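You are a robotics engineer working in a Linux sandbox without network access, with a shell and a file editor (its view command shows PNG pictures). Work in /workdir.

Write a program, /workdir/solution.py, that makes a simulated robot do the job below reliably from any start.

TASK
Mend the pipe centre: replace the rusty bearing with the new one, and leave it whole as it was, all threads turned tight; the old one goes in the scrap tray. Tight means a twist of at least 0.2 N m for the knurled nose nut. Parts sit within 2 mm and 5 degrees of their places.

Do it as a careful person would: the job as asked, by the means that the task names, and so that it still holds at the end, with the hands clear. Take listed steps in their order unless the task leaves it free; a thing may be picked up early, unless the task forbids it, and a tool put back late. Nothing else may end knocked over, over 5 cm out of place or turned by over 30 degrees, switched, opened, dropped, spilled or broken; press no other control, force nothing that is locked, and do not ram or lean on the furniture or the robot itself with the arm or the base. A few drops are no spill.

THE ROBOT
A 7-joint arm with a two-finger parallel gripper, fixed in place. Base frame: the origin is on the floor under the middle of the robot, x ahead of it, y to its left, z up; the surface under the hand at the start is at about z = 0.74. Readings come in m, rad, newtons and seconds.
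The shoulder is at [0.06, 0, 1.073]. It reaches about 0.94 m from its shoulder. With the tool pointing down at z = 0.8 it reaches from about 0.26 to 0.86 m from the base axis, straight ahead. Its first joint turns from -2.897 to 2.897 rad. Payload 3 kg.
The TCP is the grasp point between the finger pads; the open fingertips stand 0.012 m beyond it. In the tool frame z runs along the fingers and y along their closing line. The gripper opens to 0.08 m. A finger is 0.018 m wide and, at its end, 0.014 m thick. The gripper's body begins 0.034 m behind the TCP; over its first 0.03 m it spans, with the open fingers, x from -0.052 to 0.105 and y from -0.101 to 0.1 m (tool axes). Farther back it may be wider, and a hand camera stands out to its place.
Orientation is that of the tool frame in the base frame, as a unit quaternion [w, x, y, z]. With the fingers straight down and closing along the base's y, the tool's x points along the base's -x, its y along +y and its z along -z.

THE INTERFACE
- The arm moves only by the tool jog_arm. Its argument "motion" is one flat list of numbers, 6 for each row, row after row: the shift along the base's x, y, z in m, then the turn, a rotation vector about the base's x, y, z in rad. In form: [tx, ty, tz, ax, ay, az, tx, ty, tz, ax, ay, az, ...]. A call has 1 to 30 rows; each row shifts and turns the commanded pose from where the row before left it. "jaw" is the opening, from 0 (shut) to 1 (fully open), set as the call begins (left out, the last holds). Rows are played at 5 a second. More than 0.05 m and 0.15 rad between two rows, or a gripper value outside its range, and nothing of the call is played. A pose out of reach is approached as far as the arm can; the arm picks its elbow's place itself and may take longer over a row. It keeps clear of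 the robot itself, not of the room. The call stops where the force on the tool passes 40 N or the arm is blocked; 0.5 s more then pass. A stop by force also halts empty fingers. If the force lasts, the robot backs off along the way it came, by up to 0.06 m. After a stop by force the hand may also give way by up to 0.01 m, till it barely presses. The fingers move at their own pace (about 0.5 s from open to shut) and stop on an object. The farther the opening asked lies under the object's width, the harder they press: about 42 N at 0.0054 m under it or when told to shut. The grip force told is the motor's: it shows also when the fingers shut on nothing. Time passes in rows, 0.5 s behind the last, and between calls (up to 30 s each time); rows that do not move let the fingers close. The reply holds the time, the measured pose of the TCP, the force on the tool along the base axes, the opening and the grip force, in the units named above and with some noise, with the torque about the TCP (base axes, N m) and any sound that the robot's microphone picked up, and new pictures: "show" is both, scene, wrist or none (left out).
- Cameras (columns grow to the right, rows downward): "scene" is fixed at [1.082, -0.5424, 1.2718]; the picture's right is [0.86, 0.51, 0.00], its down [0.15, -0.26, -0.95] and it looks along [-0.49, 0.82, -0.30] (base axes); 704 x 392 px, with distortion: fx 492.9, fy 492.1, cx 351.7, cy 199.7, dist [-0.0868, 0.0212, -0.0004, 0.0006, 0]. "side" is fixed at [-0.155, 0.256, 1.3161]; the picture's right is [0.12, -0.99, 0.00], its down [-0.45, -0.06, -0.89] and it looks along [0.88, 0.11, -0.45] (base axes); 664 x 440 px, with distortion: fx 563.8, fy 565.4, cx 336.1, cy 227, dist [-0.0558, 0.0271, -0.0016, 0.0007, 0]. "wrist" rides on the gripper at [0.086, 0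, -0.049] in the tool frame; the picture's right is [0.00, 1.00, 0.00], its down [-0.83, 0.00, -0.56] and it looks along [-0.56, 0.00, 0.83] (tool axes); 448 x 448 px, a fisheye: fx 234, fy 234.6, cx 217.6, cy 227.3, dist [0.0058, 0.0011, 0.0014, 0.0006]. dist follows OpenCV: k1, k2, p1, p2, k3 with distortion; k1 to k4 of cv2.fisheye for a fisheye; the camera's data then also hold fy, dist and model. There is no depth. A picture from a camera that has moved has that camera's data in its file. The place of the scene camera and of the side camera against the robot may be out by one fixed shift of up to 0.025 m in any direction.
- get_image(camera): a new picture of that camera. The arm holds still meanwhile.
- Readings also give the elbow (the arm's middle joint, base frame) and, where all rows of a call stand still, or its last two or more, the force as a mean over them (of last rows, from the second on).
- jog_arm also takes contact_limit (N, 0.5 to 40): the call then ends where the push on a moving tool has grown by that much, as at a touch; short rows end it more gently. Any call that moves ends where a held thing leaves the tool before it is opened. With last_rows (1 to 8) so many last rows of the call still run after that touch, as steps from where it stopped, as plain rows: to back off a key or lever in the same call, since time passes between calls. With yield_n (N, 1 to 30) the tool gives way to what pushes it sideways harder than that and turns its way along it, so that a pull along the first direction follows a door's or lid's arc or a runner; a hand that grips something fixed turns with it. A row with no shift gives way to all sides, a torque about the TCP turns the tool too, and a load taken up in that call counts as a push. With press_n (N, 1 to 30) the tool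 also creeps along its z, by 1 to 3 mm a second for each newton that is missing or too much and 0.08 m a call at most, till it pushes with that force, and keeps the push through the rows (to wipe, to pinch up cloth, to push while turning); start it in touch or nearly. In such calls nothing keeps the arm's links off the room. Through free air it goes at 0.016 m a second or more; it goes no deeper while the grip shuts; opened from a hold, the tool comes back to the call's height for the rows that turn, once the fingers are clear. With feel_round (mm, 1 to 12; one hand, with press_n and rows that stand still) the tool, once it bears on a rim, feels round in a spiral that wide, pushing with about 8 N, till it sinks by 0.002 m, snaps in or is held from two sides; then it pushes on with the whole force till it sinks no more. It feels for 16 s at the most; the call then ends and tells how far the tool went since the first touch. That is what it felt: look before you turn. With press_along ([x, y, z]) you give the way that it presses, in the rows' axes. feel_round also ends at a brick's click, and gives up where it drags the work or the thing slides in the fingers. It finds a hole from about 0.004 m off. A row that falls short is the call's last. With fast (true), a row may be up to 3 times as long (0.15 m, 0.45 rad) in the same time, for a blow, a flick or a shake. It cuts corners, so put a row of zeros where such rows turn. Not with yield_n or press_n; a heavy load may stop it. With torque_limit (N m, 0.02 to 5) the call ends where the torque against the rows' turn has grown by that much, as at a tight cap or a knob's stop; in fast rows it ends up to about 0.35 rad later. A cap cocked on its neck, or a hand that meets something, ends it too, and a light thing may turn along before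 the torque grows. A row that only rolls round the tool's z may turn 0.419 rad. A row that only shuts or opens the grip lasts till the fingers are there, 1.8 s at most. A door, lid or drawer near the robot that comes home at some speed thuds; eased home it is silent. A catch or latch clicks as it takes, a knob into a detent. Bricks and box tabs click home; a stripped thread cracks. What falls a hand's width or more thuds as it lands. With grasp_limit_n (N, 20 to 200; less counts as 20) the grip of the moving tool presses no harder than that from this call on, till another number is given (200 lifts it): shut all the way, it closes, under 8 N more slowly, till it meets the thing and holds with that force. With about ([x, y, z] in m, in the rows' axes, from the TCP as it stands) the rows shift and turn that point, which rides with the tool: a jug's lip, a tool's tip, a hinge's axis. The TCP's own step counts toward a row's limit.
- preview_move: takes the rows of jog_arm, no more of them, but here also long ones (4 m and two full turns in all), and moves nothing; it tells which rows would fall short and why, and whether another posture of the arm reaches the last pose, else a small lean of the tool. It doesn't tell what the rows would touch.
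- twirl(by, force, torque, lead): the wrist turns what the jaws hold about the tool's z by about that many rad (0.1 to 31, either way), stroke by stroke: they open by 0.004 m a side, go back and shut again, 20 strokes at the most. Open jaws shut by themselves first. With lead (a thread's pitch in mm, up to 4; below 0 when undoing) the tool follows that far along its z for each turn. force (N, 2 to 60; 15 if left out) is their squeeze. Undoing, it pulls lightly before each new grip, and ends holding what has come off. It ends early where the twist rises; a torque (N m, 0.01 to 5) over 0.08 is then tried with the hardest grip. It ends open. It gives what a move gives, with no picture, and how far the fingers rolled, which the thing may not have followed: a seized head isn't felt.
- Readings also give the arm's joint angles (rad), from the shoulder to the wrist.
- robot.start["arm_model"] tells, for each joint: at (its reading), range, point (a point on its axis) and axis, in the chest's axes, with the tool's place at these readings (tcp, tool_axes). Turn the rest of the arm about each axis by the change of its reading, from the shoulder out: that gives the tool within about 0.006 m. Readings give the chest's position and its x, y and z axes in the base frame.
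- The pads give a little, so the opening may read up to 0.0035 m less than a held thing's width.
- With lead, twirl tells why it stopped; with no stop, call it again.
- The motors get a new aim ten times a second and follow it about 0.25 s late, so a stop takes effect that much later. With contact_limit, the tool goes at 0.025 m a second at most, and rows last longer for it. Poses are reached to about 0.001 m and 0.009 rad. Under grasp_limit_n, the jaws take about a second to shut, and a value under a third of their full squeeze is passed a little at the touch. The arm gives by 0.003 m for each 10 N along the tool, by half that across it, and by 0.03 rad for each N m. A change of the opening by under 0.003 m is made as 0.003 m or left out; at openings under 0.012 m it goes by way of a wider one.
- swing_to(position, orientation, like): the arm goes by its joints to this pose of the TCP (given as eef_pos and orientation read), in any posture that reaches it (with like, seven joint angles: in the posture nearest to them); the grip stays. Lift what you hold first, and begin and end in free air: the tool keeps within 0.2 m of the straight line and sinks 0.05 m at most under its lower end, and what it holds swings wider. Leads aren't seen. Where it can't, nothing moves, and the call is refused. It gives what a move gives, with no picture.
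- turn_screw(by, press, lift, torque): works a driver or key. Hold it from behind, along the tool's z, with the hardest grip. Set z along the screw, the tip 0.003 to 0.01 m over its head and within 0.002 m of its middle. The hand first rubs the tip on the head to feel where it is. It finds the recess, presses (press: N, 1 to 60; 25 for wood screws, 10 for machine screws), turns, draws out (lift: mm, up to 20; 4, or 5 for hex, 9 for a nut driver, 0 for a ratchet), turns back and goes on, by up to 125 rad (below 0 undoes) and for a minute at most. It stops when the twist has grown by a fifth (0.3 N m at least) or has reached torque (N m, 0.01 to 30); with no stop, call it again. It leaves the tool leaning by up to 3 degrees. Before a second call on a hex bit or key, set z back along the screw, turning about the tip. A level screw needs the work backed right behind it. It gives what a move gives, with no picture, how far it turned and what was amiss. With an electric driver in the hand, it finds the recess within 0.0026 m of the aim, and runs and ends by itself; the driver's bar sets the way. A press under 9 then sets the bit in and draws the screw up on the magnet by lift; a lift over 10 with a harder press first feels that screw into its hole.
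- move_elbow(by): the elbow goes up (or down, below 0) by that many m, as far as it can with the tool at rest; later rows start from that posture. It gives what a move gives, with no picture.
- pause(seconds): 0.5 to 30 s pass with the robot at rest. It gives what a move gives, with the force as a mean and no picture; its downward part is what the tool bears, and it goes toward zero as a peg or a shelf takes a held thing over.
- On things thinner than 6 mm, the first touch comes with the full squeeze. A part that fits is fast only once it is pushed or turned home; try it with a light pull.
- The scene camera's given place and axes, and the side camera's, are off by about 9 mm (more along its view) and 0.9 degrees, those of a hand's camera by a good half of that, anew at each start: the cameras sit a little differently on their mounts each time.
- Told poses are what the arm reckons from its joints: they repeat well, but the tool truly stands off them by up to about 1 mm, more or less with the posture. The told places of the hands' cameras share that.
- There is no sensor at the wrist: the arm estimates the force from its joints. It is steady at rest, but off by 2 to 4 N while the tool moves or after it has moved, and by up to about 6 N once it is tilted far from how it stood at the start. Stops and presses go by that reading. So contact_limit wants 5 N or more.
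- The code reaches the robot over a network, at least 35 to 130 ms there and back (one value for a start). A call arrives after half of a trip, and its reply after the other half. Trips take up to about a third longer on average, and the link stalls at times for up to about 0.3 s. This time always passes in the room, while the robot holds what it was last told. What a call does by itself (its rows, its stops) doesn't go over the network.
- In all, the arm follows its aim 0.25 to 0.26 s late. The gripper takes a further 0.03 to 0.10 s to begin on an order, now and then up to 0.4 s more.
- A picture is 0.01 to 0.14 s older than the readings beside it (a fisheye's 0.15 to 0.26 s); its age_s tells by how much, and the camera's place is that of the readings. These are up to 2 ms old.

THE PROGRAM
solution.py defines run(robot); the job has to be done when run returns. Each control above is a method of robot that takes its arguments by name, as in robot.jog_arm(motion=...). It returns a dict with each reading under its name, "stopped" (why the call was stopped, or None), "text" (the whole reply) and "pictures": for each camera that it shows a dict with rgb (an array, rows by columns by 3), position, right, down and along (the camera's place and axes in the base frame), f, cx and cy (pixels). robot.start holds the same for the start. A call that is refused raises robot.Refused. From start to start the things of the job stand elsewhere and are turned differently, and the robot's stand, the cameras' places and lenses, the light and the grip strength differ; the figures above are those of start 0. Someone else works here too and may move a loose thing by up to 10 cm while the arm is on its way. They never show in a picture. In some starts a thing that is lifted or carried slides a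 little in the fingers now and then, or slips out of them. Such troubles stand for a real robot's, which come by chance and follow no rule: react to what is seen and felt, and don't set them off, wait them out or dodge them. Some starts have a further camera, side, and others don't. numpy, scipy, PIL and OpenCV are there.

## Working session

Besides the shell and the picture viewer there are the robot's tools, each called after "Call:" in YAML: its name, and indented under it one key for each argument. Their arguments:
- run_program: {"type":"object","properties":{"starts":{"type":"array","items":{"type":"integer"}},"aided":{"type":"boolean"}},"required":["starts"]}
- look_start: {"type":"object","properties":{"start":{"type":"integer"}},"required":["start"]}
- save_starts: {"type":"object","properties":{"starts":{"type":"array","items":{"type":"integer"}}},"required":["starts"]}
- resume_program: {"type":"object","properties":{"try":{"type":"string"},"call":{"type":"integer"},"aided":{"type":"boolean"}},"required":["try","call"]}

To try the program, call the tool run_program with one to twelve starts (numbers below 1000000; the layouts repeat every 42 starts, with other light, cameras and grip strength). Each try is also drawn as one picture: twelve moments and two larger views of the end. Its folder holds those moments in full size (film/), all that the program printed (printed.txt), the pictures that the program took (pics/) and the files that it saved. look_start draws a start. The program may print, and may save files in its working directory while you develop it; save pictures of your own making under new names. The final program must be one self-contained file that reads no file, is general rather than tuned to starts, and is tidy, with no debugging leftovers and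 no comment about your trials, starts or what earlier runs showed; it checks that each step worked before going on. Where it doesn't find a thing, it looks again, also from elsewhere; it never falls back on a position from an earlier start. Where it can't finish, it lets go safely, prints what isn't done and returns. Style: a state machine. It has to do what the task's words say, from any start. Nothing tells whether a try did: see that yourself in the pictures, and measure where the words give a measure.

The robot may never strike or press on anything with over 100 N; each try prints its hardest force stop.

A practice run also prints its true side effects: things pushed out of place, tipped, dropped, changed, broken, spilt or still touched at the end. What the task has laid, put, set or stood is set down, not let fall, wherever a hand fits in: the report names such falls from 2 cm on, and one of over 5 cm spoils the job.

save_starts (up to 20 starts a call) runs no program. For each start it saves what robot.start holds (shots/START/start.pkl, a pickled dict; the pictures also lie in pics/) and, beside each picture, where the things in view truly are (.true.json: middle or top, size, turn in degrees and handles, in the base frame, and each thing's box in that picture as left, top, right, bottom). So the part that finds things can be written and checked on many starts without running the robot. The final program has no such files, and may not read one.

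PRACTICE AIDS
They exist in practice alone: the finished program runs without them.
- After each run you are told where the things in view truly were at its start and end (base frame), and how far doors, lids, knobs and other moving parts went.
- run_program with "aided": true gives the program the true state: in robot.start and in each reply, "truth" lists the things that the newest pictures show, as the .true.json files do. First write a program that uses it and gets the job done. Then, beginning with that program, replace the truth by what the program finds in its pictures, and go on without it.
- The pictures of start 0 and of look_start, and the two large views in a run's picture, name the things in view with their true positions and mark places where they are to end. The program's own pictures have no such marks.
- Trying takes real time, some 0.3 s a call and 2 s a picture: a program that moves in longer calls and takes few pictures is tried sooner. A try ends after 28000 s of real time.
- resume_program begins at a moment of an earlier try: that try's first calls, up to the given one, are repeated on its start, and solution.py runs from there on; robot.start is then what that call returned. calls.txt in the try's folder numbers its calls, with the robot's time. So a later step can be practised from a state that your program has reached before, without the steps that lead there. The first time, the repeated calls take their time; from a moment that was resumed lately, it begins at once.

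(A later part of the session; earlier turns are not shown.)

```bash
cd /workdir && cat src/d_vision.py
```

```text
# ---------------------------------------------------------------- seeing

# Colours as multiples of the table's. Each part's top face is a row of rings (outer radius, colour), from the outside
# in; the last is its bore.
BRASS, STEEL, RUST, BLACK = (1.15, 0.87, 0.35), (1.2, 1.2, 1.2), (0.88, 0.6, 0.46), (0.4, 0.4, 0.4)
SHADE = 0.3
GROUNDS = {TRAY_FLOOR: (0.86, 0.36, 0.33), PLATE_SIZE[2]: (0.4, 0.58, 0.5)}
FACES = {
    NUT: ((0.013, BRASS), (0.004, BRASS)),
    COLLAR: ((0.014, BLACK), (0.0042, BLACK)),
    CONE: ((0.0185, STEEL), (0.009, STEEL)),
    SMALL: ((0.016, STEEL), (0.0137, BLACK), (0.0088, STEEL), (0.006, STEEL)),
    SPACER: ((0.013, BRASS), (0.0087, BRASS)),
    RUSTY: ((0.02, RUST), (0.0175, (0.5, 0.44, 0.4)), (0.012, RUST), (0.0085, RUST)),
    NEW: ((0.02, STEEL), (0.0175, (0.45, 0.7, 1.2)), (0.0115, STEEL), (0.0085, STEEL)),
}


def ramp(values, low, high):
    return np.clip((values - low) / (high - low), 0, 1)


def vivid(colours):
    """Logarithmic colours with more weight on hue than on brightness."""
    return 2 * colours - colours.mean(-1, keepdims=True)


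def draw(part, offsets, foot, ground):
    """The part's colours at the offsets from the middle of its top, when its foot shows at the given offset."""
    def within(radius, middle=0.0):
        return np.linalg.norm(offsets - middle, axis=2) < radius

    *rings, (bore, wall) = FACES[part]
    pattern = np.full((*offsets.shape[:2], 3), ground, np.float32)
    for share in np.linspace(0, 1, 8) if part != CONE else ():
        pattern[within(part.radius, share * foot)] = np.multiply(0.75, rings[0][1])
    for radius, colour in rings:
        pattern[within(radius)] = colour
    pattern[within(bore)] = np.multiply(SHADE, wall)
    pattern[within(bore) & within(bore, foot)] = np.multiply(SHADE, ground)
    return pattern


class View:
    """A wrist picture in balanced, logarithmic colours; mount is the camera's error, a shift and a turn in its axes."""

    def __init__(self, picture, pose, opening, held, mount):
        self.picture, self.mount = picture, mount
        hidden = (picture["rgb"].max(2) < 12).astype(np.uint8)
        hidden = cv2.morphologyEx(hidden, cv2.MORPH_OPEN, np.ones((15, 15)))
        bodies = [lattice((-0.011, 0.011, 3), (side * opening / 2, side * (opening / 2 + 0.026), 3),
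                          (-PALM, FINGERTIP, 3)) for side in (-1, 1)]
        palm = self.project(pose.p + pose.rot @ (0.03, 0.1, -PALM))
        hidden[max(int(palm[1]), 0):] = 1
        if held:
            bodies += [np.vstack([disc((0, 0), held.radius, held.hold - z) for z in (0, held.height)])]
        for body in bodies:
            pixels = self.project(body @ pose.rot.T + pose.p).astype(np.int32)
            cv2.fillConvexPoly(hidden, cv2.convexHull(pixels), 1)
        self.usable = 1 - cv2.dilate(hidden, np.ones((15, 15))).astype(np.float32)
        self.colours = np.log(cv2.GaussianBlur(picture["rgb"].astype(np.float32), (0, 0), 0.6) + 6)
        shown = self.colours[self.usable > 0]
        pale = shown[shown.mean(1) >= np.median(shown.mean(1))]
        self.colours -= np.median(pale - pale.mean(1, keepdims=True), axis=0)

    def frame(self, mount=None):
        """The camera's place, and its axes as columns."""
        mount = self.mount if mount is None else mount
        axes = np.column_stack([self.picture[name] for name in ("right", "down", "along")])
        return self.picture["position"] + axes @ mount[:3], axes @ Rotation.from_rotvec(mount[3:]).as_matrix()

    def project(self, points, mount=None):
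        lens, (position, axes) = self.picture, self.frame(mount)
        rays = (points - position) @ axes
        aside = np.hypot(rays[..., 0], rays[..., 1]) + 1e-9
        angle = np.arctan2(aside, rays[..., 2])
        angle = angle * np.polyval([*lens["dist"][::-1], 1], angle ** 2)
        return rays[..., :2] * (angle / aside)[..., None] * (lens["f"], lens["fy"]) + (lens["cx"], lens["cy"])

    def sample(self, image, points):
        """The image's values where a table of points shows in it; zero outside."""
        pixels = self.project(points).astype(np.float32)
        return cv2.remap(image, pixels[..., 0], pixels[..., 1], cv2.INTER_LINEAR)

    def plan(self, centre, reach, cell, z):
        """The level square round the centre, as from straight above: its points, their colours, and which are seen."""
        count = int(reach / cell)
        side = (-count * cell, count * cell, 2 * count + 1)
        points = lattice(side, side, (0, 0, 1)).reshape(side[2], side[2], 3) + point(centre, z)
        return points, self.sample(self.colours, points), self.sample(self.usable, points) > 0.99

    def table_colour(self, centre, reach):
        """The commonest colour round a place on the table, or None if too little of it is seen."""
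        _, colours, seen = self.plan(centre, reach, 0.005, TABLE)
        return np.median(colours[seen], axis=0) if seen.mean() > 0.3 else None

    def tint(self, name):
        """For each pixel, from 0 to 1, how much it has the named colour."""
        red, green, blue = cv2.split(self.colours)
        return self.usable * {"red": ramp(red - np.maximum(green, blue), 0.35, 0.7),
                              "green": ramp(green - red, 0.15, 0.35) * ramp(green - blue, 0.0, 0.1),
                              "brass": ramp(red - blue, 0.35, 0.7) * ramp(green - blue, 0.2, 0.45)}[name]

    def likeness(self, part, centre, reach, floor, radius, close=False):
        """How well the part's face fits, out to the radius, at each point round the centre; close also draws its side."""
        cell = 0.0005 if close else 0.001
        half, top = int((radius + 0.005) / cell), TABLE + floor + part.height
        points, colours, seen = self.plan(centre, reach + half * cell, cell, top)
        if not seen.any():
            return points[:1, :1], np.zeros((1, 1))
        colours[~seen] = np.median(colours[seen], axis=0)
        camera = self.frame()[0]
        offsets = lattice(*[(-half * cell, half * cell, 2 * half + 1)] * 2).reshape(2 * half + 1, -1, 2)
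        foot = (camera[:2] - centre) * part.height / (camera[2] - top + part.height) if close else np.zeros(2)
        pattern = draw(part, offsets, foot, GROUNDS.get(floor, (1.0, 1.0, 1.0)))
        blur = 0.9 * np.linalg.norm(camera - point(centre, top)) / self.picture["f"]
        pattern = vivid(np.log(cv2.GaussianBlur(pattern, (0, 0), blur / cell)))
        weights = np.float32(np.linalg.norm(offsets, axis=2) < half * cell)[..., None]
        pattern = weights * (pattern - (weights * pattern).sum((0, 1)) / weights.sum())

        def correlate(image, kernel):
            return cv2.matchTemplate(image, kernel, cv2.TM_CCORR)

        colours = vivid(colours - colours.mean((0, 1)))
        spread = sum(correlate(c * c, weights) - correlate(c, weights) ** 2 / weights.sum() for c in cv2.split(colours))
        energy = (pattern ** 2).sum()
        fit = correlate(colours, pattern) / np.sqrt(energy * np.maximum(spread, 0.3 * energy))
        return points[half:-half, half:-half], fit * (correlate(np.float32(seen), weights) > 0.85 * weights.sum())

    def best_fit(self, part, centre, floor, radius=0.0):
        """The place near the centre where the part fits best, and how well."""
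        points, fit = self.likeness(part, centre, 0.005, floor, max(radius, part.radius), close=True)
        return points.reshape(-1, 3)[fit.argmax(), :2], fit.max()

    def find(self, part, centre, reach, floor, allowed, least):
        """The place of the part, standing floor high at an allowed place within reach of the centre; or None."""
        points, fit = self.likeness(part, centre, reach, floor, part.radius)
        peaks = (fit == cv2.dilate(fit, np.ones((15, 15)))) & (fit > least - 0.25)
        peaks = [peak for peak in points[peaks][np.argsort(-fit[peaks])][:40] if allowed(peak[:2])]
        found, camera = [], self.frame()[0]
        for peak in peaks[:6]:
            xy, score = self.best_fit(part, peak[:2], floor)
            ray = (peak - camera) / (peak[2] - camera[2])
            rivals = (self.best_fit(other, (peak + ray * (other.height - part.height))[:2], floor, part.radius)[1]
                      for other in FACES if other != part)
            if score > least and score > max(rivals) - 0.03:
                found.append((score, xy))
        return max(found, key=lambda find: find[0])[1] if found else None


def locate(views, images, marks, centre, reach, cell, yaws):
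    """Searches, coarse to fine, for the place where a thing's marks best agree with the views.

    marks(margin) lists, for each of a view's images, points of the thing that should be lit in it and points round
    the thing that should not. Tells the place and, for each view, the agreement from 0 to 1.
    """
    def best(margin, centre, reach, cell, yaw):
        side = (-reach, reach, 2 * int(reach / cell) + 1)
        spots = lattice(side, side) + centre
        scores = np.zeros((len(views), len(spots)))
        for kind, (inside, outside) in enumerate(marks(margin)):
            points = Place((0, 0), yaw).to_base(np.vstack([inside, outside])) + np.insert(spots, 2, 0, axis=1)[:, None]
            for row, view in enumerate(views):
                lit = view.sample(images[row][kind], points)
                scores[row] += (lit[:, :len(inside)].mean(1) - lit[:, len(inside):].mean(1)) / len(images[row])
        totals = scores.sum(0)
        index = totals.argmax()
        alike = (totals >= totals[index] - 0.01) & (np.abs(spots - spots[index]).max(1) < 0.012)
        return Place(spots[alike].mean(0), yaw), scores[:, index]

    def agreement(fit):
        return fit[1].sum()

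    def refined(fit):
        for margin, share in ((0.008, 1 / 3), (0.005, 1 / 9)):
            nearby = fit[0].yaw + share * (yaws[1] - yaws[0]) * np.arange(-3, 4)
            fit = max((best(margin, fit[0].xy, 4.5 * share * cell, share * cell, yaw) for yaw in nearby), key=agreement)
        return fit

    rough = sorted((best(cell, centre, reach, cell, yaw) for yaw in yaws), key=agreement)
    return max(map(refined, rough[-6:]), key=agreement)


def find_plate(views, centre, reach, least_views):
    """The pipe centre: a green plate with a brass nut high over it."""
    def marks(margin):
        length, width, height = PLATE_SIZE
        beside_bolts = lattice((0.008 - length / 2, length / 2 - 0.008, 6), (0.008 - width / 2, width / 2 - 0.008, 2),
                               (height, height, 1))
        nut = NUT.seat + NUT.height / 2
        return [(beside_bolts, outline(length + 3 * margin, width + 3 * margin, height)),
                (disc((0, 0), 0.008, nut)[::4], disc((0, 0), 0.035, nut)[:16:2])]

    images = [(view.tint("green"), view.tint("brass")) for view in views]
    place, scores = locate(views, images, marks, centre, reach, min(0.013, reach / 4), np.arange(12) * np.pi / 12)
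    return place if (scores > 0.35).sum() >= least_views else None


def find_tray(views, centre, reach):
    def marks(margin):
        length, width, height = TRAY_SIZE
        return [(outline(length - 2 * margin, width - 2 * margin, height / 2),
                 outline(length + 2 * margin, width + 2 * margin, height / 2))]

    place, scores = locate(views, [(view.tint("red"),) for view in views], marks, centre, reach, 0.015,
                           np.arange(8) * np.pi / 8)
    return place if scores.max() > 0.5 else None


def find_leaflet(views, near):
    """The leaning leaflet, by the edges of its page, which is paler than the table."""
    def marks(margin):
        width, depth, height = LEAFLET_SIZE
        foot, slope = np.array([0, 0.003 - depth / 2, 0.003]), np.array([0, depth / 2 + LEAFLET_RIDGE, height])
        page = np.linalg.norm(slope)
        rims = []
        for inset in (margin, -margin):
            side = width / 2 - inset
            rim = [(x, inset) for x in np.linspace(-0.9 * side, 0.9 * side, 8)]
            rim += [(x, up) for x in (-side, side) for up in np.linspace(0.1 * page, 0.9 * page, 5)]
            rims.append(np.array([foot + (x, 0, 0) + slope * up / page for x, up in rim]))
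        return [rims]

    def paper(view):
        table = view.table_colour(near, 0.16)
        pale = 0 * view.usable if table is None else view.usable * ramp((view.colours - table).mean(2), 0.12, 0.3)
        return cv2.morphologyEx(pale, cv2.MORPH_CLOSE, np.ones((9, 9)))

    images = [(paper(view),) for view in views]
    place, scores = locate(views, images, marks, near, 0.5, 0.02, np.arange(48) * np.pi / 24)
    return place if scores.max() > 0.3 else None


def find_clutter(views, centre):
    """Places round the centre that do not show as bare table in two views."""
    votes = 0
    for view in views:
        table = view.table_colour(centre, 0.16)
        points, colours, seen = view.plan(centre, 0.5, 0.005, TABLE)
        if table is not None:
            change = cv2.blur(colours, (2, 2)) - table
            shade = change.mean(2)
            votes = votes + (seen & (-0.5 < shade) & (shade < 0.3) & (np.ptp(change, axis=2) < 0.12))
    covered = cv2.morphologyEx(np.uint8(np.broadcast_to(votes, seen.shape) < 2), cv2.MORPH_OPEN, np.ones((3, 3)))
    return points[::3, ::3, :2][covered[::3, ::3] > 0]


def is_bare(view, xy, radius):
    """Whether nothing shows on the table within the radius of the place."""
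    points, colours, seen = view.plan(xy, radius, 0.002, TABLE)
    seen &= np.linalg.norm(points[..., :2] - xy, axis=2) < radius
    return not seen.any() or (np.abs(colours[seen] - np.median(colours[seen], axis=0)).max(1) > 0.4).mean() < 0.01


def calibrate(views, guess):
    """From views of the nut with the hand turned about it: the spindle's place and the error of the camera's mount."""
    top = TABLE + NUT.seat + NUT.height
    sights = [(view, view.find(NUT, guess, 0.03, NUT.seat, lambda xy: True, 0.55)) for view in views]
    sights = [(view, view.project(point(xy, top))) for view, xy in sights if xy is not None]
    if len(sights) < 4:
        raise Trouble("the nut does not show from close by")

    def errors(x):
        misses = [view.project(point(x[:2], top), x[2:]) - pixel for view, pixel in sights]
        return np.r_[np.ravel(misses) / 0.7, x[2:5] / 0.004, x[5:] / 0.007]

    fit = least_squares(errors, np.r_[guess, np.zeros(6)], x_scale=0.001, loss="soft_l1")
    if np.abs(fit.fun[:-6]).max() > 6:
        raise Trouble("the views of the nut do not agree")
    return fit.x[:2], fit.x[2:]
```

```bash
cd /workdir && sed -n 1,330p src/e_job.py
```

```text
# ---------------------------------------------------------------- the job

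LOOKOUT = TABLE + 0.42        # the TCP height for the survey, well over the leaflet
HOVER = TABLE + 0.135         # the TCP height for looking and carrying
STROKE = (-1.25, 2.85)        # the hand's turn at the ends of a stroke on the nut, from the arm's bearing
STROKE_ANGLE = STROKE[1] - STROKE[0]
STROKE_LEAD = PITCH * STROKE_ANGLE / (2 * np.pi)
TIGHT = 0.2                   # N m
SWEEP = np.array([-0.7, -0.1, 0.5, 1.1, 1.6])    # bearings to look out from
CLUTTER_HEIGHT = 0.04
ATTEMPTS = 6
MOST_STEPS = 500


def room_for(part):
    """An opening that goes round the part with ease."""
    return min(2 * part.radius + 0.022, FULL_OPENING)


class Job:
    """The state machine: each state is a method that does one step, checks it and returns the next state."""

    def __init__(self, robot):
        self.arm = Arm(robot)
        self.planner = Planner(robot.start)
        self.mount = np.zeros(6)              # the wrist camera's error, shared by all views
        self.overviews = []
        self.clutter = np.zeros((0, 2))       # places where the table is not bare
        self.plate = self.tray = self.leaflet = None
        self.spindle = None
        self.level = TABLE                    # the table top, as the arm feels it
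        self.mounted = [RUSTY, *BUILD[1:]]    # on the spindle, from the bottom up
        self.proud = 0.0                      # how far the topmost of them stands above its seat
        self.lying = {}                       # the parts on the table, with their places
        self.last_seen = None                 # where to begin a search
        self.bad_spots = []                   # where parking did not work
        self.part = NUT
        self.foot, self.grip_tilt = np.zeros(3), 0.0    # of the held part, in the tool frame
        self.axis_lines = []
        self.threaded, self.tight = True, True
        self.charted = self.scrapped = self.centred = self.misfit = False
        self.failures = Counter()

    def run(self):
        state, steps = self.survey, 0
        while state:
            steps += 1
            try:
                state = self.give_up if steps == MOST_STEPS else state()
            except (Trouble, self.arm.robot.Refused) as trouble:
                print(f"{state.__name__}, {self.part.name}: {trouble}")
                if state != self.back_off and state != self.search:
                    self.last_seen = self.arm.position[:2]
                self.failures[state.__name__, self.part] += 1
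                if state == self.give_up:
                    break
                state = self.back_off if self.failures[state.__name__, self.part] < ATTEMPTS else self.give_up
        self.report()

    def report(self):
        left = [] if self.scrapped else ["the rusty bearing is not in the scrap tray"]
        left += [f"the {part.name} is not in its place" for part in BUILD if part not in self.mounted]
        left += [] if self.tight else ["the nose nut is not tight"]
        print("Not done: " + "; ".join(left) if left else "Done: the pipe centre is mended.")

    # ------------------------------------------------------------ what the states share

    def obstacles(self, but=None, clutter=True):
        """Points on all that stands on the table; but names a part, or the spindle, to leave out."""
        clouds = [np.array([[0.0, 0.0, -1.0]])]
        if clutter:
            clouds.append(np.insert(self.clutter, 2, TABLE + CLUTTER_HEIGHT, axis=1))
        if self.leaflet:
            clouds.append(self.leaflet.to_base(leaflet_points()))
        if self.tray:
            clouds.append(self.tray.to_base(outline(*TRAY_SIZE, count=12)))
        if self.plate:
            length, width, height = PLATE_SIZE
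            clouds.append(self.plate.to_base(lattice((-length / 2, length / 2, 11), (-width / 2, width / 2, 9),
                                                     (height, height, 1))))
        if self.spindle is not None and but != "spindle":
            clouds += [disc(self.spindle, 0.025, TABLE + 0.02), disc(self.spindle, 0.025, TABLE + NEW.seat)]
            clouds += [disc(self.spindle, 0.0085, TABLE + z) for z in (0.055, SMALL.seat)]
            clouds += [disc(self.spindle, 0.005, TABLE + z) for z in (COLLAR.seat, SPINDLE_TIP)]
            clouds += [disc(self.spindle, part.radius, TABLE + part.seat + part.height) for part in self.mounted]
        clouds += [disc(xy, part.radius, TABLE + self.ground(xy) + part.height)
                   for part, xy in self.lying.items() if part != but]
        return np.vstack(clouds)

    def ground(self, xy):
        """How high over the table a part stands at this place."""
        if self.plate.covers(xy, PLATE_SIZE):
            return PLATE_SIZE[2]
        return TRAY_FLOOR if self.tray and self.tray.covers(xy, TRAY_SIZE) else 0.0

    def choose(self, choices, opening, but=None):
        """The best of the choices that keeps off the clutter too, or else off the known things."""
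        def best(clutter):
            return self.planner.best(choices, self.obstacles(but, clutter), opening, self.arm.aim.yaw, self.arm.held)

        return best(True) or best(False)

    def travel(self, goal):
        arm = self.arm
        for pose in self.planner.way(arm.aim, goal, self.obstacles(), arm.opening, arm.held):
            if np.linalg.norm(pose.p - arm.aim.p) + abs(pose.yaw - arm.aim.yaw) + abs(pose.tilt - arm.aim.tilt) > 1e-4:
                arm.go(pose, pace=0.03 if arm.held else 0.045)
        arm.trim()

    def above(self, pose, z):
        return self.planner.within_reach(pose.at(z))

    def descend(self, pose, last=0.035):
        """Down to the pose with open jaws, the last of the way gently."""
        self.arm.go(pose.raised(last), pace=0.02)
        if self.arm.lower(pose.p[2], limit=10) > 0.003:
            raise Trouble("something is in the way of the fingers")

    def take_hold(self, part, foot):
        """Grips the part and notes where its foot is in the hand."""
        self.arm.grip(part)
        self.foot = self.arm.rot.T @ (foot - self.arm.position) * (1, 0, 1)
        self.grip_tilt, self.centred = self.arm.aim.tilt, False
        self.lying.pop(part, None)

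    def unmount(self):
        self.mounted.pop()
        self.proud, self.threaded, self.misfit = 0.0, False, False

    def foot_height(self):
        """Of the held part, over the table."""
        return self.arm.position[2] + (self.arm.rot @ self.foot)[2] - self.level

    def placing(self, xy, z, yaw, tilt=None):
        """The pose that has the foot of the held part at this point; with no tilt given, the part is upright."""
        pose = Pose(np.zeros(3), yaw, self.grip_tilt if tilt is None else tilt)
        return pose._replace(p=point(xy, z) - pose.rot @ self.foot)

    def over_spindle(self, z, opening):
        """An upright pose on the spindle's axis."""
        poses = self.choose([[Pose(point(self.spindle, z), yaw)] for yaw in self.planner.yaws(self.spindle)],
                            opening, but="spindle")
        if not poses:
            raise Trouble("the spindle cannot be reached")
        return poses[0]

    def note_axis(self):
        """Jaws that are shut on the nut have the spindle's axis in their middle plane; several such planes fix it."""
        normal = self.arm.rot[:2, 1]
        self.axis_lines.append([*normal, normal @ self.arm.position[:2]])
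        lines = np.array(self.axis_lines[-8:])
        prior = 0.05 * np.c_[np.eye(2), self.spindle]
        lines = np.vstack([lines, prior])
        self.spindle = np.linalg.lstsq(lines[:, :2], lines[:, 2], rcond=None)[0]

    def feel_top(self, start, lowest, force, opening):
        """Sets the fingertips down on both sides of the spindle; tells the height of what they meet."""
        arm = self.arm
        arm.go(Pose(point(self.spindle, max(start + FINGERTIP, arm.aim.p[2])), arm.aim.yaw))
        arm.open(opening)
        arm.go(arm.aim.at(start + FINGERTIP), pace=0.02)
        arm.lower(lowest + FINGERTIP - 0.003)
        top = arm.press(force, floor=lowest + FINGERTIP - 0.002) - FINGERTIP
        arm.go(Pose(point(self.spindle, top + FINGERTIP + 0.006), arm.aim.yaw), pace=0.01)
        return top

    def set_down(self, pose, opening):
        """Lowers the held part till it stands, or is just past the pose, and lets go; tells where it is."""
        arm = self.arm
        arm.go(pose.raised(0.04), pace=0.02)
        if arm.lower(pose.p[2] + 0.008) > 0.003:
            raise Trouble("something is in the way")
        arm.lower(pose.p[2] - 0.004, pace=0.0015)
        arm.relax()
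        xy = (arm.position + arm.rot @ self.foot)[:2]
        arm.open(opening)
        return xy

    def free_spot(self, part):
        """A place on the bare table near the spindle, where the hand can turn round; cramped only if it must be."""
        spots = lattice((-0.44, 0.44, 45), (-0.44, 0.44, 45)) + self.spindle
        rooms = cKDTree(np.vstack([self.clutter, *self.bad_spots, self.planner.shoulder[:2]])).query(spots)[0]
        order = np.argsort(np.linalg.norm(spots - self.spindle, axis=1) + np.maximum(0.0, 0.12 - rooms))
        spots = [xy for xy, room in zip(spots[order], rooms[order])
                 if 0.42 < span(xy, self.planner.shoulder) < 0.785 and span(xy, self.spindle) > 0.14 and room > 0.06]
        obstacles = self.obstacles()
        for within, apart, wide_apart, margin, share in ((0.3, 0.095, 0.14, 0.015, 1.0), (0.7, 0.08, 0.1, 0.005, 0.7)):
            for xy in spots:
                if span(xy, self.spindle) > within or self.tray and span(xy, self.tray.xy) < 0.13 or any(
                        span(xy, other) < (wide_apart if {part, near} & {CONE, NEW} else apart)
                        for near, other in self.lying.items()):
                    continue
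                gaps = [self.planner.clearance(Pose(point(xy, TABLE + part.hold), yaw), obstacles, room_for(part))
                        for yaw in self.planner.yaws(xy, np.pi / 6)]
                if np.mean(np.array(gaps) > margin) >= share:
                    return xy
        raise Trouble("there is no room on the table")

    def view(self):
        arm = self.arm
        return View(arm.look(), arm.pose, arm.opening, arm.held, self.mount)

    def look_at(self, xy, z=HOVER, turned=False):
        """A view from over the place, or from as near to that as the arm gets; turned asks for another side."""
        yaws = [yaw for yaw in self.planner.yaws(xy) if not turned or abs(yaw - self.arm.aim.yaw) > 1.3]
        for height in (z, z + 0.05, z + 0.12, z + 0.22):
            poses = self.choose([[self.above(Pose(point(xy, 0), yaw), height)] for yaw in yaws], FULL_OPENING)
            if poses:
                self.travel(poses[0])
                break
        return self.view()

    def look_out(self, bearing, distance, turned=0.0):
        """Swings the hand round the robot, high over everything, and adds the view from there to the overviews."""
        arm, planner = self.arm, self.planner
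        start = planner.bearing(arm.aim.p)
        for angle in np.linspace(start, bearing, int(abs(bearing - start) / 0.65) + 2)[1:]:
            arm.go(planner.within_reach(Pose(planner.polar(angle, distance, LOOKOUT), angle + turned)))
        self.overviews.append(self.view())

    def viewpoints(self, centre):
        """Places to look from: the centre, then a ring round the spindle, the nearest first."""
        ring = self.spindle + 0.24 * heading(self.planner.bearing(self.spindle) + np.arange(1, 8) * np.pi / 4).T
        return [centre, *sorted(ring, key=lambda xy: span(xy, centre))]

    def spot(self, view, part, centre, reach):
        """Where the part lies in the view, within reach of the centre; or None. The leaflet's prints do not count."""
        taken = [xy for other, xy in self.lying.items() if other != part] + [self.spindle]
        page = self.leaflet.to_base(leaflet_points()) if self.leaflet else np.zeros((1, 3))

        def allowed(xy):
            return (min(span(xy, other) for other in taken) > 0.02
                    and distance_to_rod(page, view.frame()[0], point(xy, TABLE + part.height)) > 0.011)

        least = 0.62 - 0.06 * min(self.failures["search", part], 3)
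        xy = view.find(part, centre, reach, self.ground(centre), allowed, least)
        if xy is not None and self.ground(xy) != self.ground(centre):
            xy = view.find(part, xy, 0.02, self.ground(xy), allowed, least)
        return xy

    def sight(self, view, xy, reach):
        """Where this step's part lies near the place, or None; against glare it looks again from another side."""
        found = self.spot(view, self.part, xy, reach)
        return self.spot(self.look_at(xy, turned=True), self.part, xy, reach) if found is None else found

    def confirm(self, view, xy, reach):
        """Notes where this step's part lies; if it does not show near the place, it is lost."""
        found = self.sight(view, xy, reach)
        if found is None:
            self.lying.pop(self.part, None)
            raise Trouble("it is not where it should lie")
        self.lying[self.part] = found
        return found

    # ------------------------------------------------------------ states: finding things

    def survey(self):
        """Sweeps the table till the pipe centre shows, then views that from both sides and from above."""
        arm, planner = self.arm, self.planner
        arm.open(FULL_OPENING)
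        arm.go(self.above(arm.aim, LOOKOUT))
        self.overviews, again = [], self.failures["survey", NUT] + self.failures["measure", NUT]
        start, distance = planner.bearing(arm.position), 0.44 - 0.03 * (again % 2)
        for bearing in sorted(SWEEP + 0.1 * (again % 3), key=lambda bearing: abs(bearing - start)):
            self.look_out(bearing, distance)
            plate = find_plate(self.overviews, planner.shoulder[:2], 0.9, least_views=2)
            if plate:
                break
        else:
            raise Trouble("the pipe centre is not in sight")
        bearing = planner.bearing(plate.xy)
        side = 0.35 if planner.bearing(arm.position) > bearing else -0.35
        self.look_out(bearing + side, distance)
        self.look_out(bearing - side, distance)
        for turned in (2.8, 0.0):
            self.look_out(bearing, span(plate.xy, planner.shoulder), turned)
        self.plate = find_plate(self.overviews, plate.xy, 0.4, least_views=3)
        if not self.plate:
            raise Trouble("the pipe centre is not in sight")
        self.spindle, self.leaflet = self.plate.xy, find_leaflet(self.overviews[-2:], self.plate.xy)
        if not self.leaflet and again < 2:
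            raise Trouble("the leaflet, which the hand has to keep clear of, is not in sight")
        return self.measure

    def measure(self):
        """Finds the spindle's axis from close by, and the height of the nut by touch."""
        top, bearing = NUT.seat + NUT.height, self.planner.bearing(self.spindle)
        views = []
        for height, yaw in ((0.12, 0.0), *((0.045, yaw) for yaw in (0.0, 2.6, 1.75, 0.9, STROKE[0]))):
            self.travel(self.above(Pose(point(self.spindle, 0), bearing + yaw), TABLE + top + height))
            views.append(self.view())
        self.spindle, self.mount[:] = calibrate(views, self.spindle)
        felt = self.feel_top(TABLE + top + 0.012, TABLE + top - 0.004, 8, 0.014)
        if abs(felt - top - TABLE) > 0.004:
            raise Trouble("the nut is not where it was seen")
        self.level = felt - top
        return self.chart

    def chart(self):
        """With the camera's error known, reads from the overviews where everything stands."""
        views, spindle = self.overviews, self.spindle
        near = spindle - 0.08 * heading(self.planner.bearing(spindle))
        self.plate = (find_plate(views, spindle, 0.02, least_views=1) or self.plate)._replace(xy=spindle)
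        self.leaflet = find_leaflet(views[-2:], spindle) or self.leaflet
        self.tray = find_tray(views, spindle, 0.6)
        sights = (self.spot(view, NEW, near, 0.4) for view in views[::-1])
        new = next((xy for xy in sights if xy is not None), None)
        self.last_seen = near
        if new is not None:
            self.lying[NEW] = new
        clutter = find_clutter(views, spindle)
        unknown = cKDTree(self.obstacles(clutter=False)[:, :2]).query(clutter)[0] > 0.035
        self.clutter = np.array([xy for xy in clutter[unknown] if not self.ground(xy)
                                 and 0.3 < span(xy, self.planner.shoulder) < 1.0]).reshape(-1, 2)
        self.charted = True
        return self.decide

    def decide(self):
        """Picks the next step from where the parts are."""
        if not self.charted:
            return self.survey
        known = [*self.mounted, *self.lying, self.arm.held] + [RUSTY] * self.scrapped
        lost = [part for part in FACES if part not in known]
        if lost and not self.arm.held:
            self.part = lost[0]
            return self.search
        if not self.tray:
            return self.search_tray
        if self.arm.held:
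            return self.scrap if self.part == RUSTY else self.fit if self.centred else self.park
```

```bash
cd /workdir && sed -n '331,$p' src/e_job.py; cat src/dev.py
```

```text
        if RUSTY in self.lying and self.tray.covers(self.lying[RUSTY], np.subtract(TRAY_SIZE, 0.034)):
            del self.lying[RUSTY]
            self.scrapped = True
        if RUSTY in self.lying:
            self.part = RUSTY
            return self.fetch
        if not self.scrapped or self.misfit:
            self.part = self.mounted[-1]
            return self.unscrew if self.threaded else self.take_off
        if self.threaded:
            return self.finish if self.tight else self.screw_down
        if self.proud:
            return self.seat
        self.part = BUILD[len(self.mounted)]
        return self.fetch

    def search(self):
        """Finds a part that has slipped from the fingers or is not where it was."""
        arm, part = self.arm, self.part
        for count, place in enumerate(self.viewpoints(self.last_seen)):
            arm.open(FULL_OPENING)
            xy = self.spot(self.look_at(place, HOVER + 0.05), part, place, 0.3)
            if xy is not None:
                xy = self.sight(self.look_at(xy), xy, 0.04)
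            if xy is not None:
                self.lying[part] = xy
                return self.decide
            if count == 0 and span(place, self.spindle) < 0.05 and self.on_spindle():
                return self.decide
        raise Trouble("it is nowhere to be seen")

    def on_spindle(self):
        """Feels whether the lost part has slid down the spindle, and notes how high it stands."""
        part = self.part
        home = self.level + part.seat + part.height
        self.travel(self.over_spindle(HOVER, FULL_OPENING))
        top = self.feel_top(self.level + SPINDLE_TIP + part.height + 0.004, home - 0.002, 6, 0.021)
        self.arm.go(self.arm.aim.at(max(self.arm.aim.p[2], HOVER)))
        if top < home - 0.0012:
            return False
        self.mounted.append(part)
        self.proud = max(top - home, 0.0001)
        self.threaded = part == NUT
        self.misfit = part == NUT or part.seat + self.proud > part.rim - 0.0015
        return True

    def search_tray(self):
        for place in self.viewpoints(self.spindle):
            self.tray = find_tray([self.look_at(place, HOVER + 0.12)], self.spindle, 0.6)
            if self.tray:
                return self.decide
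        raise Trouble("the scrap tray is nowhere to be seen")

    # ------------------------------------------------------------ states: taking the centre apart

    def stroke(self, way):
        """Takes a fresh grip of the nut and turns it one stroke: up the thread for a way of 1, down for -1."""
        arm, foot = self.arm, self.level + NUT.seat + self.proud
        self.over_nut(STROKE[way < 0])
        self.take_hold(NUT, point(self.spindle, foot))
        self.note_axis()
        rise = np.clip(self.proud + way * STROKE_LEAD, 0, THREAD) - self.proud
        arm.roll(way * STROKE_ANGLE, rise)
        self.note_axis()
        self.proud += rise

    def over_nut(self, turned):
        """Brings the open jaws round the nut, turned so far from the arm's bearing."""
        arm = self.arm
        pose = Pose(point(self.spindle, self.level + NUT.seat + self.proud + NUT.hold),
                    self.planner.bearing(self.spindle) + turned)
        arm.open(room_for(NUT))
        if span(arm.aim.p, pose.p) > 0.005 or abs(arm.aim.tilt) > 0.03:
            self.travel(pose.at(HOVER))
        arm.roll(pose.yaw - arm.aim.yaw)
        arm.trim()
        arm.go(pose, pace=0.01)

    def unscrew(self):
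        """Turns the nut off, stroke by stroke, till it comes away under a light pull."""
        self.tight = False
        for _ in range(16):
            self.stroke(1)
            if self.proud > THREAD - 3 * STROKE_LEAD and self.comes_away():
                self.unmount()
                return self.lift_off
        raise Trouble("the nut does not come off")

    def comes_away(self):
        """Tries the held nut with a light pull."""
        arm = self.arm
        pose, before = arm.aim, arm.position[2]
        arm.go(pose.raised(0.003))
        if arm.position[2] - before > 0.002:
            return True
        arm.go(pose)
        return False

    def take_off(self):
        arm, part = self.arm, self.part
        foot = point(self.spindle, self.level + part.seat + self.proud)
        if part.seat + self.proud + part.hold < SPINDLE_TIP - PALM + 0.001:
            pose = self.slanted_grip(foot)
        else:
            pose = self.over_spindle(foot[2] + part.hold, room_for(part))
        arm.open(room_for(part))
        self.travel(pose.raised(max(self.level + SPINDLE_TIP + 0.03 - pose.p[2], 0.03)))
        self.descend(pose)
        self.unmount()
        self.take_hold(part, foot)
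        return self.lift_off

    def slanted_grip(self, foot):
        """The lowest bearing sits too deep for the upright hand: the palm would meet the spindle's tip."""
        choices = []
        for yaw in self.planner.yaws(foot):
            pose = Pose(np.zeros(3), yaw, np.radians(30))
            pose = pose._replace(p=foot + 0.005 * UP - pose.rot @ (0.003, 0, 0.009))
            choices.append([pose, pose.raised(0.075)])
        poses = self.choose(choices, room_for(self.part), but="spindle")
        if not poses:
            raise Trouble("the bearing cannot be reached")
        return poses[0]

    def lift_off(self):
        """Draws the gripped part straight up off the spindle."""
        arm, part = self.arm, self.part
        rise = SPINDLE_TIP - self.foot_height() + 0.016
        arm.go(arm.aim.raised(min(rise, 0.024)), pace=0.003)
        if rise > 0.024:
            arm.go(arm.aim.raised(rise - 0.024), pace=0.008)
        return self.scrap if part == RUSTY else self.park

    def park(self):
        arm, part = self.arm, self.part
        spot = self.free_spot(part)
        poses = [self.placing(spot, self.level, yaw) for yaw in self.planner.yaws(spot)]
        poses = self.choose([[pose, pose.at(HOVER)] for pose in poses], room_for(part))
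        self.bad_spots.append(spot)
        if not poses:
            raise Trouble("the parking place cannot be reached")
        self.travel(poses[1])
        if not is_bare(self.view(), spot, 0.05):
            raise Trouble("something lies on the parking place")
        xy = self.set_down(poses[0], room_for(part))
        self.bad_spots.pop()
        arm.go(poses[1])
        self.confirm(self.view(), xy, 0.03)
        return self.decide

    def scrap(self):
        arm = self.arm
        self.tray = find_tray([self.look_at(self.tray.xy, HOVER + 0.06)], self.tray.xy, 0.2)
        if not self.tray:
            raise Trouble("the tray is not where it was")
        poses = None
        for shift, fall in ((0.0, 0.0), (0.015, 0.0), (0.0, 0.006), (0.015, 0.006), (0.02, 0.011)):
            poses = poses or self.choose(self.tray_choices(shift, fall), 2 * RUSTY.radius + 0.01)
        if not poses:
            raise Trouble("the tray cannot be reached")
        self.travel(poses[1])
        xy = self.set_down(poses[0], 2 * RUSTY.radius + 0.01)
        arm.go(poses[0].raised(0.03), pace=0.02)
        arm.go(poses[1])
        view = self.view()
        self.tray = find_tray([view], self.tray.xy, 0.15)
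        self.confirm(view, xy, 0.05)
        return self.decide

    def tray_choices(self, shift, fall):
        """Ways to hold the bearing over the tray's floor, shifted towards the robot, with its rim so far above it."""
        xy, choices = self.tray.xy - shift * heading(self.planner.bearing(self.tray.xy)), []
        for tilt in np.radians([-15, 0, 10, 20, 30]):
            height = fall + RUSTY.radius * abs(np.sin(tilt - self.grip_tilt))
            if height < 0.015 and abs(tilt - self.grip_tilt) < 0.6:
                poses = [self.placing(xy, self.level + TRAY_FLOOR + height, yaw, tilt) for yaw in self.planner.yaws(xy)]
                choices += [[pose, self.above(pose, HOVER)] for pose in poses]
        return choices

    # ------------------------------------------------------------ states: building it up

    def fetch(self):
        """Picks a part off the table. Two grips, a quarter turn apart, centre it in the jaws."""
        arm, part = self.arm, self.part
        arm.open(FULL_OPENING)
        known = self.lying[part]
        xy = self.confirm(self.look_at(known), known, 0.13)
        if span(xy, known) > 0.03:
            return self.fetch
        foot = point(xy, self.level + self.ground(xy))
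        opening, yaws = room_for(part), self.planner.yaws(xy)
        grips = [Pose(foot + part.hold * UP, yaw) for yaw in yaws]
        poses = self.choose([[grip.turned(share * side) for share in (0, 0.25, 0.5, 0.75, 1)] + [grip.at(HOVER)]
                             for grip in grips for side in (np.pi / 2, -np.pi / 2)
                             if yaws.min() <= grip.yaw + side <= yaws.max()], opening, but=part)
        if not poses:
            return self.fetch_awkward
        arm.open(opening)
        self.travel(poses[-1])
        self.descend(poses[0])
        arm.grip(part)
        normal = arm.rot[:2, 1]
        foot[:2] += normal * (normal @ (arm.position[:2] - xy))
        arm.open(opening)
        arm.roll(poses[4].yaw - poses[0].yaw)
        self.take_hold(part, foot)
        arm.go(arm.aim.at(self.level + SPINDLE_TIP + part.hold + 0.016), pace=0.02)
        self.centred = True
        return self.decide

    def fetch_awkward(self):
        """Picks up a part that lies far off or hemmed in, with any slant of the hand, to park it in the open."""
        arm, part = self.arm, self.part
        xy, opening = self.lying[part], 2 * part.radius + 0.018
        foot, choices = point(xy, self.level + self.ground(xy)), []
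        for yaw in self.planner.yaws(xy):
            for tilt in np.radians(np.arange(-15, 46, 5)):
                pose = Pose(np.zeros(3), yaw, tilt)
                corner = pose.rot @ (-0.009 * np.sign(tilt), 0, FINGERTIP)
                tip = pose.rot @ (-0.004 * tilt, 0, FINGERTIP)
                pose = pose._replace(p=point(xy - tip[:2], foot[2] + part.hold - FINGERTIP - corner[2]))
                choices.append([pose, self.above(pose, pose.p[2] + 0.03), self.above(pose, HOVER)])
        poses = self.choose(choices, opening, but=part)
        if not poses:
            raise Trouble("it lies where the hand cannot get at it")
        arm.open(opening)
        self.travel(poses[2])
        arm.go(poses[1], pace=0.02)
        self.descend(poses[0])
        self.take_hold(part, foot)
        arm.go(poses[1], pace=0.01)
        arm.go(poses[2], pace=0.02)
        return self.scrap if part == RUSTY else self.park

    def fit(self):
        """Threads the held part on the spindle and pushes it down as far as the hand can follow."""
        arm, part = self.arm, self.part
        self.centred = False
        seat = self.level + part.seat + (THREAD - 0.002 if part == NUT else 0.0)
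        yaw = self.over_spindle(seat + part.hold, room_for(part)).yaw
        if part == NUT:
            yaw = self.planner.bearing(self.spindle) + STROKE[1]
        entry = self.placing(self.spindle, self.level + SPINDLE_TIP + 0.004, yaw)
        floor = max(self.placing(self.spindle, seat, yaw).p[2], self.level + SPINDLE_TIP - PALM + 0.005)
        self.travel(entry.raised(0.012))
        arm.go(entry.raised(0.005))
        arm.trim()
        arm.go(entry)
        arm.lower(floor - 0.001)
        if not self.past_rim(0.0015):
            arm.rest(3, press_n=9, feel_round=4)
            arm.lower(floor - 0.001)
        if not self.past_rim(0.0 if part == NUT else 0.0015):
            raise Trouble("it does not go on to the spindle")
        if part == NUT:
            return self.start_nut
        if arm.position[2] > floor + 0.002:
            arm.press(0.75 * part.push, floor + 0.002)
        self.mounted.append(part)
        self.proud = max(self.foot_height() - part.seat, 0.0001)
        arm.relax()
        arm.open(room_for(part))
        return self.seat

    def past_rim(self, by):
        return self.foot_height() < self.part.rim - by

    def seat(self):
        """Presses the topmost part home with the fingertips and checks its height."""
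        part = self.part = self.mounted[-1]
        home = self.level + part.seat + part.height
        top = self.feel_top(home + self.proud + 0.006, home, part.push, 0.022 if part == NEW else 0.016)
        self.proud = top - home
        if abs(self.proud) > 0.0013:
            self.misfit = self.failures["seat", part] % 2 == 1
            raise Trouble(f"it stands {1000 * self.proud:.1f} mm above its seat")
        self.proud = 0.0
        self.arm.go(self.arm.aim.at(HOVER))
        return self.decide

    def start_nut(self):
        """Turns the nut on to the thread under a light push, and tries it with a pull."""
        arm = self.arm
        for attempt in range(3):
            if attempt:
                self.over_nut(STROKE[1])
                self.take_hold(NUT, point(self.spindle, self.level + NUT.seat + self.proud))
            self.proud = self.foot_height() - NUT.seat
            arm.press(NUT.push)
            arm.roll(-STROKE_ANGLE, -STROKE_LEAD, swing=0.25)
            arm.relax()
            pose = arm.aim
            if not self.comes_away():
                self.mounted.append(NUT)
                self.threaded, self.proud = True, THREAD - STROKE_LEAD
                arm.open(room_for(NUT))
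                return self.screw_down
            arm.go(pose)
        raise Trouble("the thread does not catch")

    def screw_down(self):
        for _ in range(int(self.proud / STROKE_LEAD) + 2):
            self.stroke(-1)
        return self.tighten

    def tighten(self):
        """Turns the nut with the hardest grip till the pads slip, measures that twist, and feels that it is home."""
        arm, home = self.arm, self.level + NUT.seat + NUT.height

        def mean_twist():
            twists = []
            for _ in range(18):
                arm.roll(-0.06)
                twists.append(arm.twist)
            return np.mean(twists[4:])

        self.over_nut(1.4)
        idle = mean_twist()
        self.over_nut(1.4)
        arm.grip(NUT)
        twist = mean_twist() - idle
        arm.open(room_for(NUT))
        self.proud = max(self.feel_top(home + THREAD + 0.003, home, 8, 0.014) - home, 0.0)
        if self.proud > 0.001:
            self.misfit = twist > TIGHT / 2
            raise Trouble(f"it stands {1000 * self.proud:.1f} mm above its seat")
        if twist < TIGHT:
            raise Trouble(f"it turns under {twist:.2f} N m")
        print(f"The nose nut holds against {twist:.2f} N m.")
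        self.tight = True
        return self.decide

    # ------------------------------------------------------------ states: ends and troubles

    def finish(self):
        self.arm.go(self.above(self.arm.aim, HOVER + 0.06))
        self.arm.open(FULL_OPENING)
        return None

    def back_off(self):
        """After a trouble: lets go of what is on the spindle, and draws the hand up."""
        arm = self.arm
        stuck = self.failures["back_off", self.part] and self.charted and span(arm.position, self.spindle) < 0.02
        if not arm.held or self.part in self.mounted or stuck:
            arm.open(min(max(arm.opening + 0.02, room_for(self.part)), FULL_OPENING))
        arm.go(self.above(arm.aim, max(arm.aim.p[2], HOVER + 0.01)), pace=0.01)
        return self.decide

    def give_up(self):
        """Sets down what is held and takes the hand away."""
        self.back_off()
        if self.arm.held:
            self.park()
        return self.finish()


def run(robot):
    Job(robot).run()


# ================================================================ development only
import pickle, traceback, time
class Tap:
    def __init__(s, robot):
        s.r=robot; s.start=robot.start; s.Refused=robot.Refused; s.n=0; s.f=open('log.txt','w'); s.pics=[]; s.truth={}; s.job=None; s.note_truth(robot.start)
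    def note_truth(s,r):
        for t in r.get('truth') or []: s.truth[t['name']]=t
    def w(s,*a): s.f.write(' '.join(map(str,a))+'\n'); s.f.flush()
    def jog_arm(s,**k):
        import sys
        fr=sys._getframe(1); names=[]
        while fr and fr.f_code.co_name!='run': names.append(fr.f_code.co_name); fr=fr.f_back
        names=[n for n in names[::-1] if n not in('jog','move','go')]
        m=np.reshape(k['motion'],(-1,6)); o={a:b for a,b in k.items() if a!='motion'}
        r=s.r.jog_arm(**k); s.n+=1; s.note_truth(r)
        arm=s.job.arm; old=arm.reading; arm.reading=r; P=arm.pose; F=arm.force; arm.reading=old
        e=(P.p-arm.aim.p)*1000
        extra=[l for l in r['text'].split('\n') if not l.startswith(('clock','eef_pos','orientation','ft_force','wrist_torque','width','finger_force','joint angles','elbow','chest','truth','joints allow','stopped','mean force','stops so far'))]
        s.w(f"{s.n} t{r['clock']:.0f} {'.'.join(names)}[{s.job.part.name.split()[0]}] n{len(m)} p{P.p[0]:.4f},{P.p[1]:.4f},{P.p[2]:.4f} e{e[0]:.1f},{e[1]:.1f},{e[2]:.1f} y{P.yaw:.3f}({P.yaw-arm.aim.yaw:+.3f}) t{P.tilt:.3f} F{F[0]:.0f},{F[1]:.0f},{F[2]:.1f} T{r['wrist_torque'][2]:.2f} w{1000*r['width']:.1f} g{r['finger_force']:.0f} el{np.cross(np.r_[heading(s.job.planner.bearing(P.p)),0],np.array(r['elbow'])-s.job.planner.shoulder)[2]:+.2f}",o or '',(r['stopped'] or ''),*extra)
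        if r.get('pictures'):
            s.pics.append(dict(n=s.n,state=names,part=s.job.part.name,pic=r['pictures']['wrist'],truth=r.get('truth'),pos=r['eef_pos'],ori=r['orientation'],width=r['width'],held=arm.held and arm.held.name,lying={p.name:v for p,v in s.job.lying.items()},spindle=s.job.spindle,clutter=s.job.clutter,leaflet=s.job.leaflet and tuple(s.job.leaflet),mount=s.job.mount.copy()))
        return r
TRUE={NUT:'knurled nose nut',COLLAR:'retaining collar',CONE:'centre cone',SMALL:'small front bearing',SPACER:'bearing spacer',RUSTY:'rusty bearing',NEW:'new bearing'}
def run(robot):
    tap=Tap(robot); job=Job(tap); tap.job=job
    import builtins
    def pr(*a,**k): builtins.print(f'#{tap.n}',*[str(x)[:150] for x in a]); tap.w('###',*a)
    globals()['print']=pr
    try:
        watch(job,tap); DEV_HOOK(job,tap)
        job.run()
    except Exception: builtins.print(traceback.format_exc()[-900:]); tap.w(traceback.format_exc())
    finally:
        tap.w('FINAL',{k:(v.get('centre'),v.get('yaw'),v.get('tilt')) for k,v in tap.truth.items()})
        tap.w('spindle',job.spindle,'level',job.level)
        for p in tap.pics: p['pic']=dict(p['pic'],rgb=cv2.imencode('.png',p['pic']['rgb'])[1])
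        pickle.dump(tap.pics,open('pics.pkl','wb'))
def watch(job,tap):
    def err(name,xy):
        t=tap.truth.get(name)
        return None if xy is None else 'noT' if not t else np.round((xy-(t.get('centre') or t['top'])[:2])*1000,1)
    spot,chart=job.spot,job.chart
    def spot2(view,part,centre,reach):
        xy=spot(view,part,centre,reach)
        tap.w('   spot',part.name,'err',err(TRUE[part],xy),xy,'' if xy is None else '%.2f'%view.best_fit(part,xy,job.ground(xy))[1],{k:v for k,v in tap.truth.get(TRUE[part],{}).items() if k in('centre','tilt')})
        return xy
    def chart2():
        n=chart()
        tap.chart=' '.join(map(str,['chart: spindle',err(TRUE[NUT],job.spindle),'pyaw %.0f'%((np.degrees(job.plate.yaw)-tap.truth['centre cone']['yaw']+90)%180-90) if 'centre cone' in tap.truth else '','lvl %.1f'%(1000*(job.level-TABLE)),'tray',job.tray and err('centre scrap',job.tray.xy),'new',err('new bearing',job.lying.get(NEW)),'leaf',job.leaflet and err('leaflet',job.leaflet.xy),'clutter',len(job.clutter),'views',len(job.overviews)]))
        tap.w(tap.chart); return n
    chart2.__name__='chart'; job.spot,job.chart=spot2,chart2
def DEV_HOOK(job,tap): pass
```

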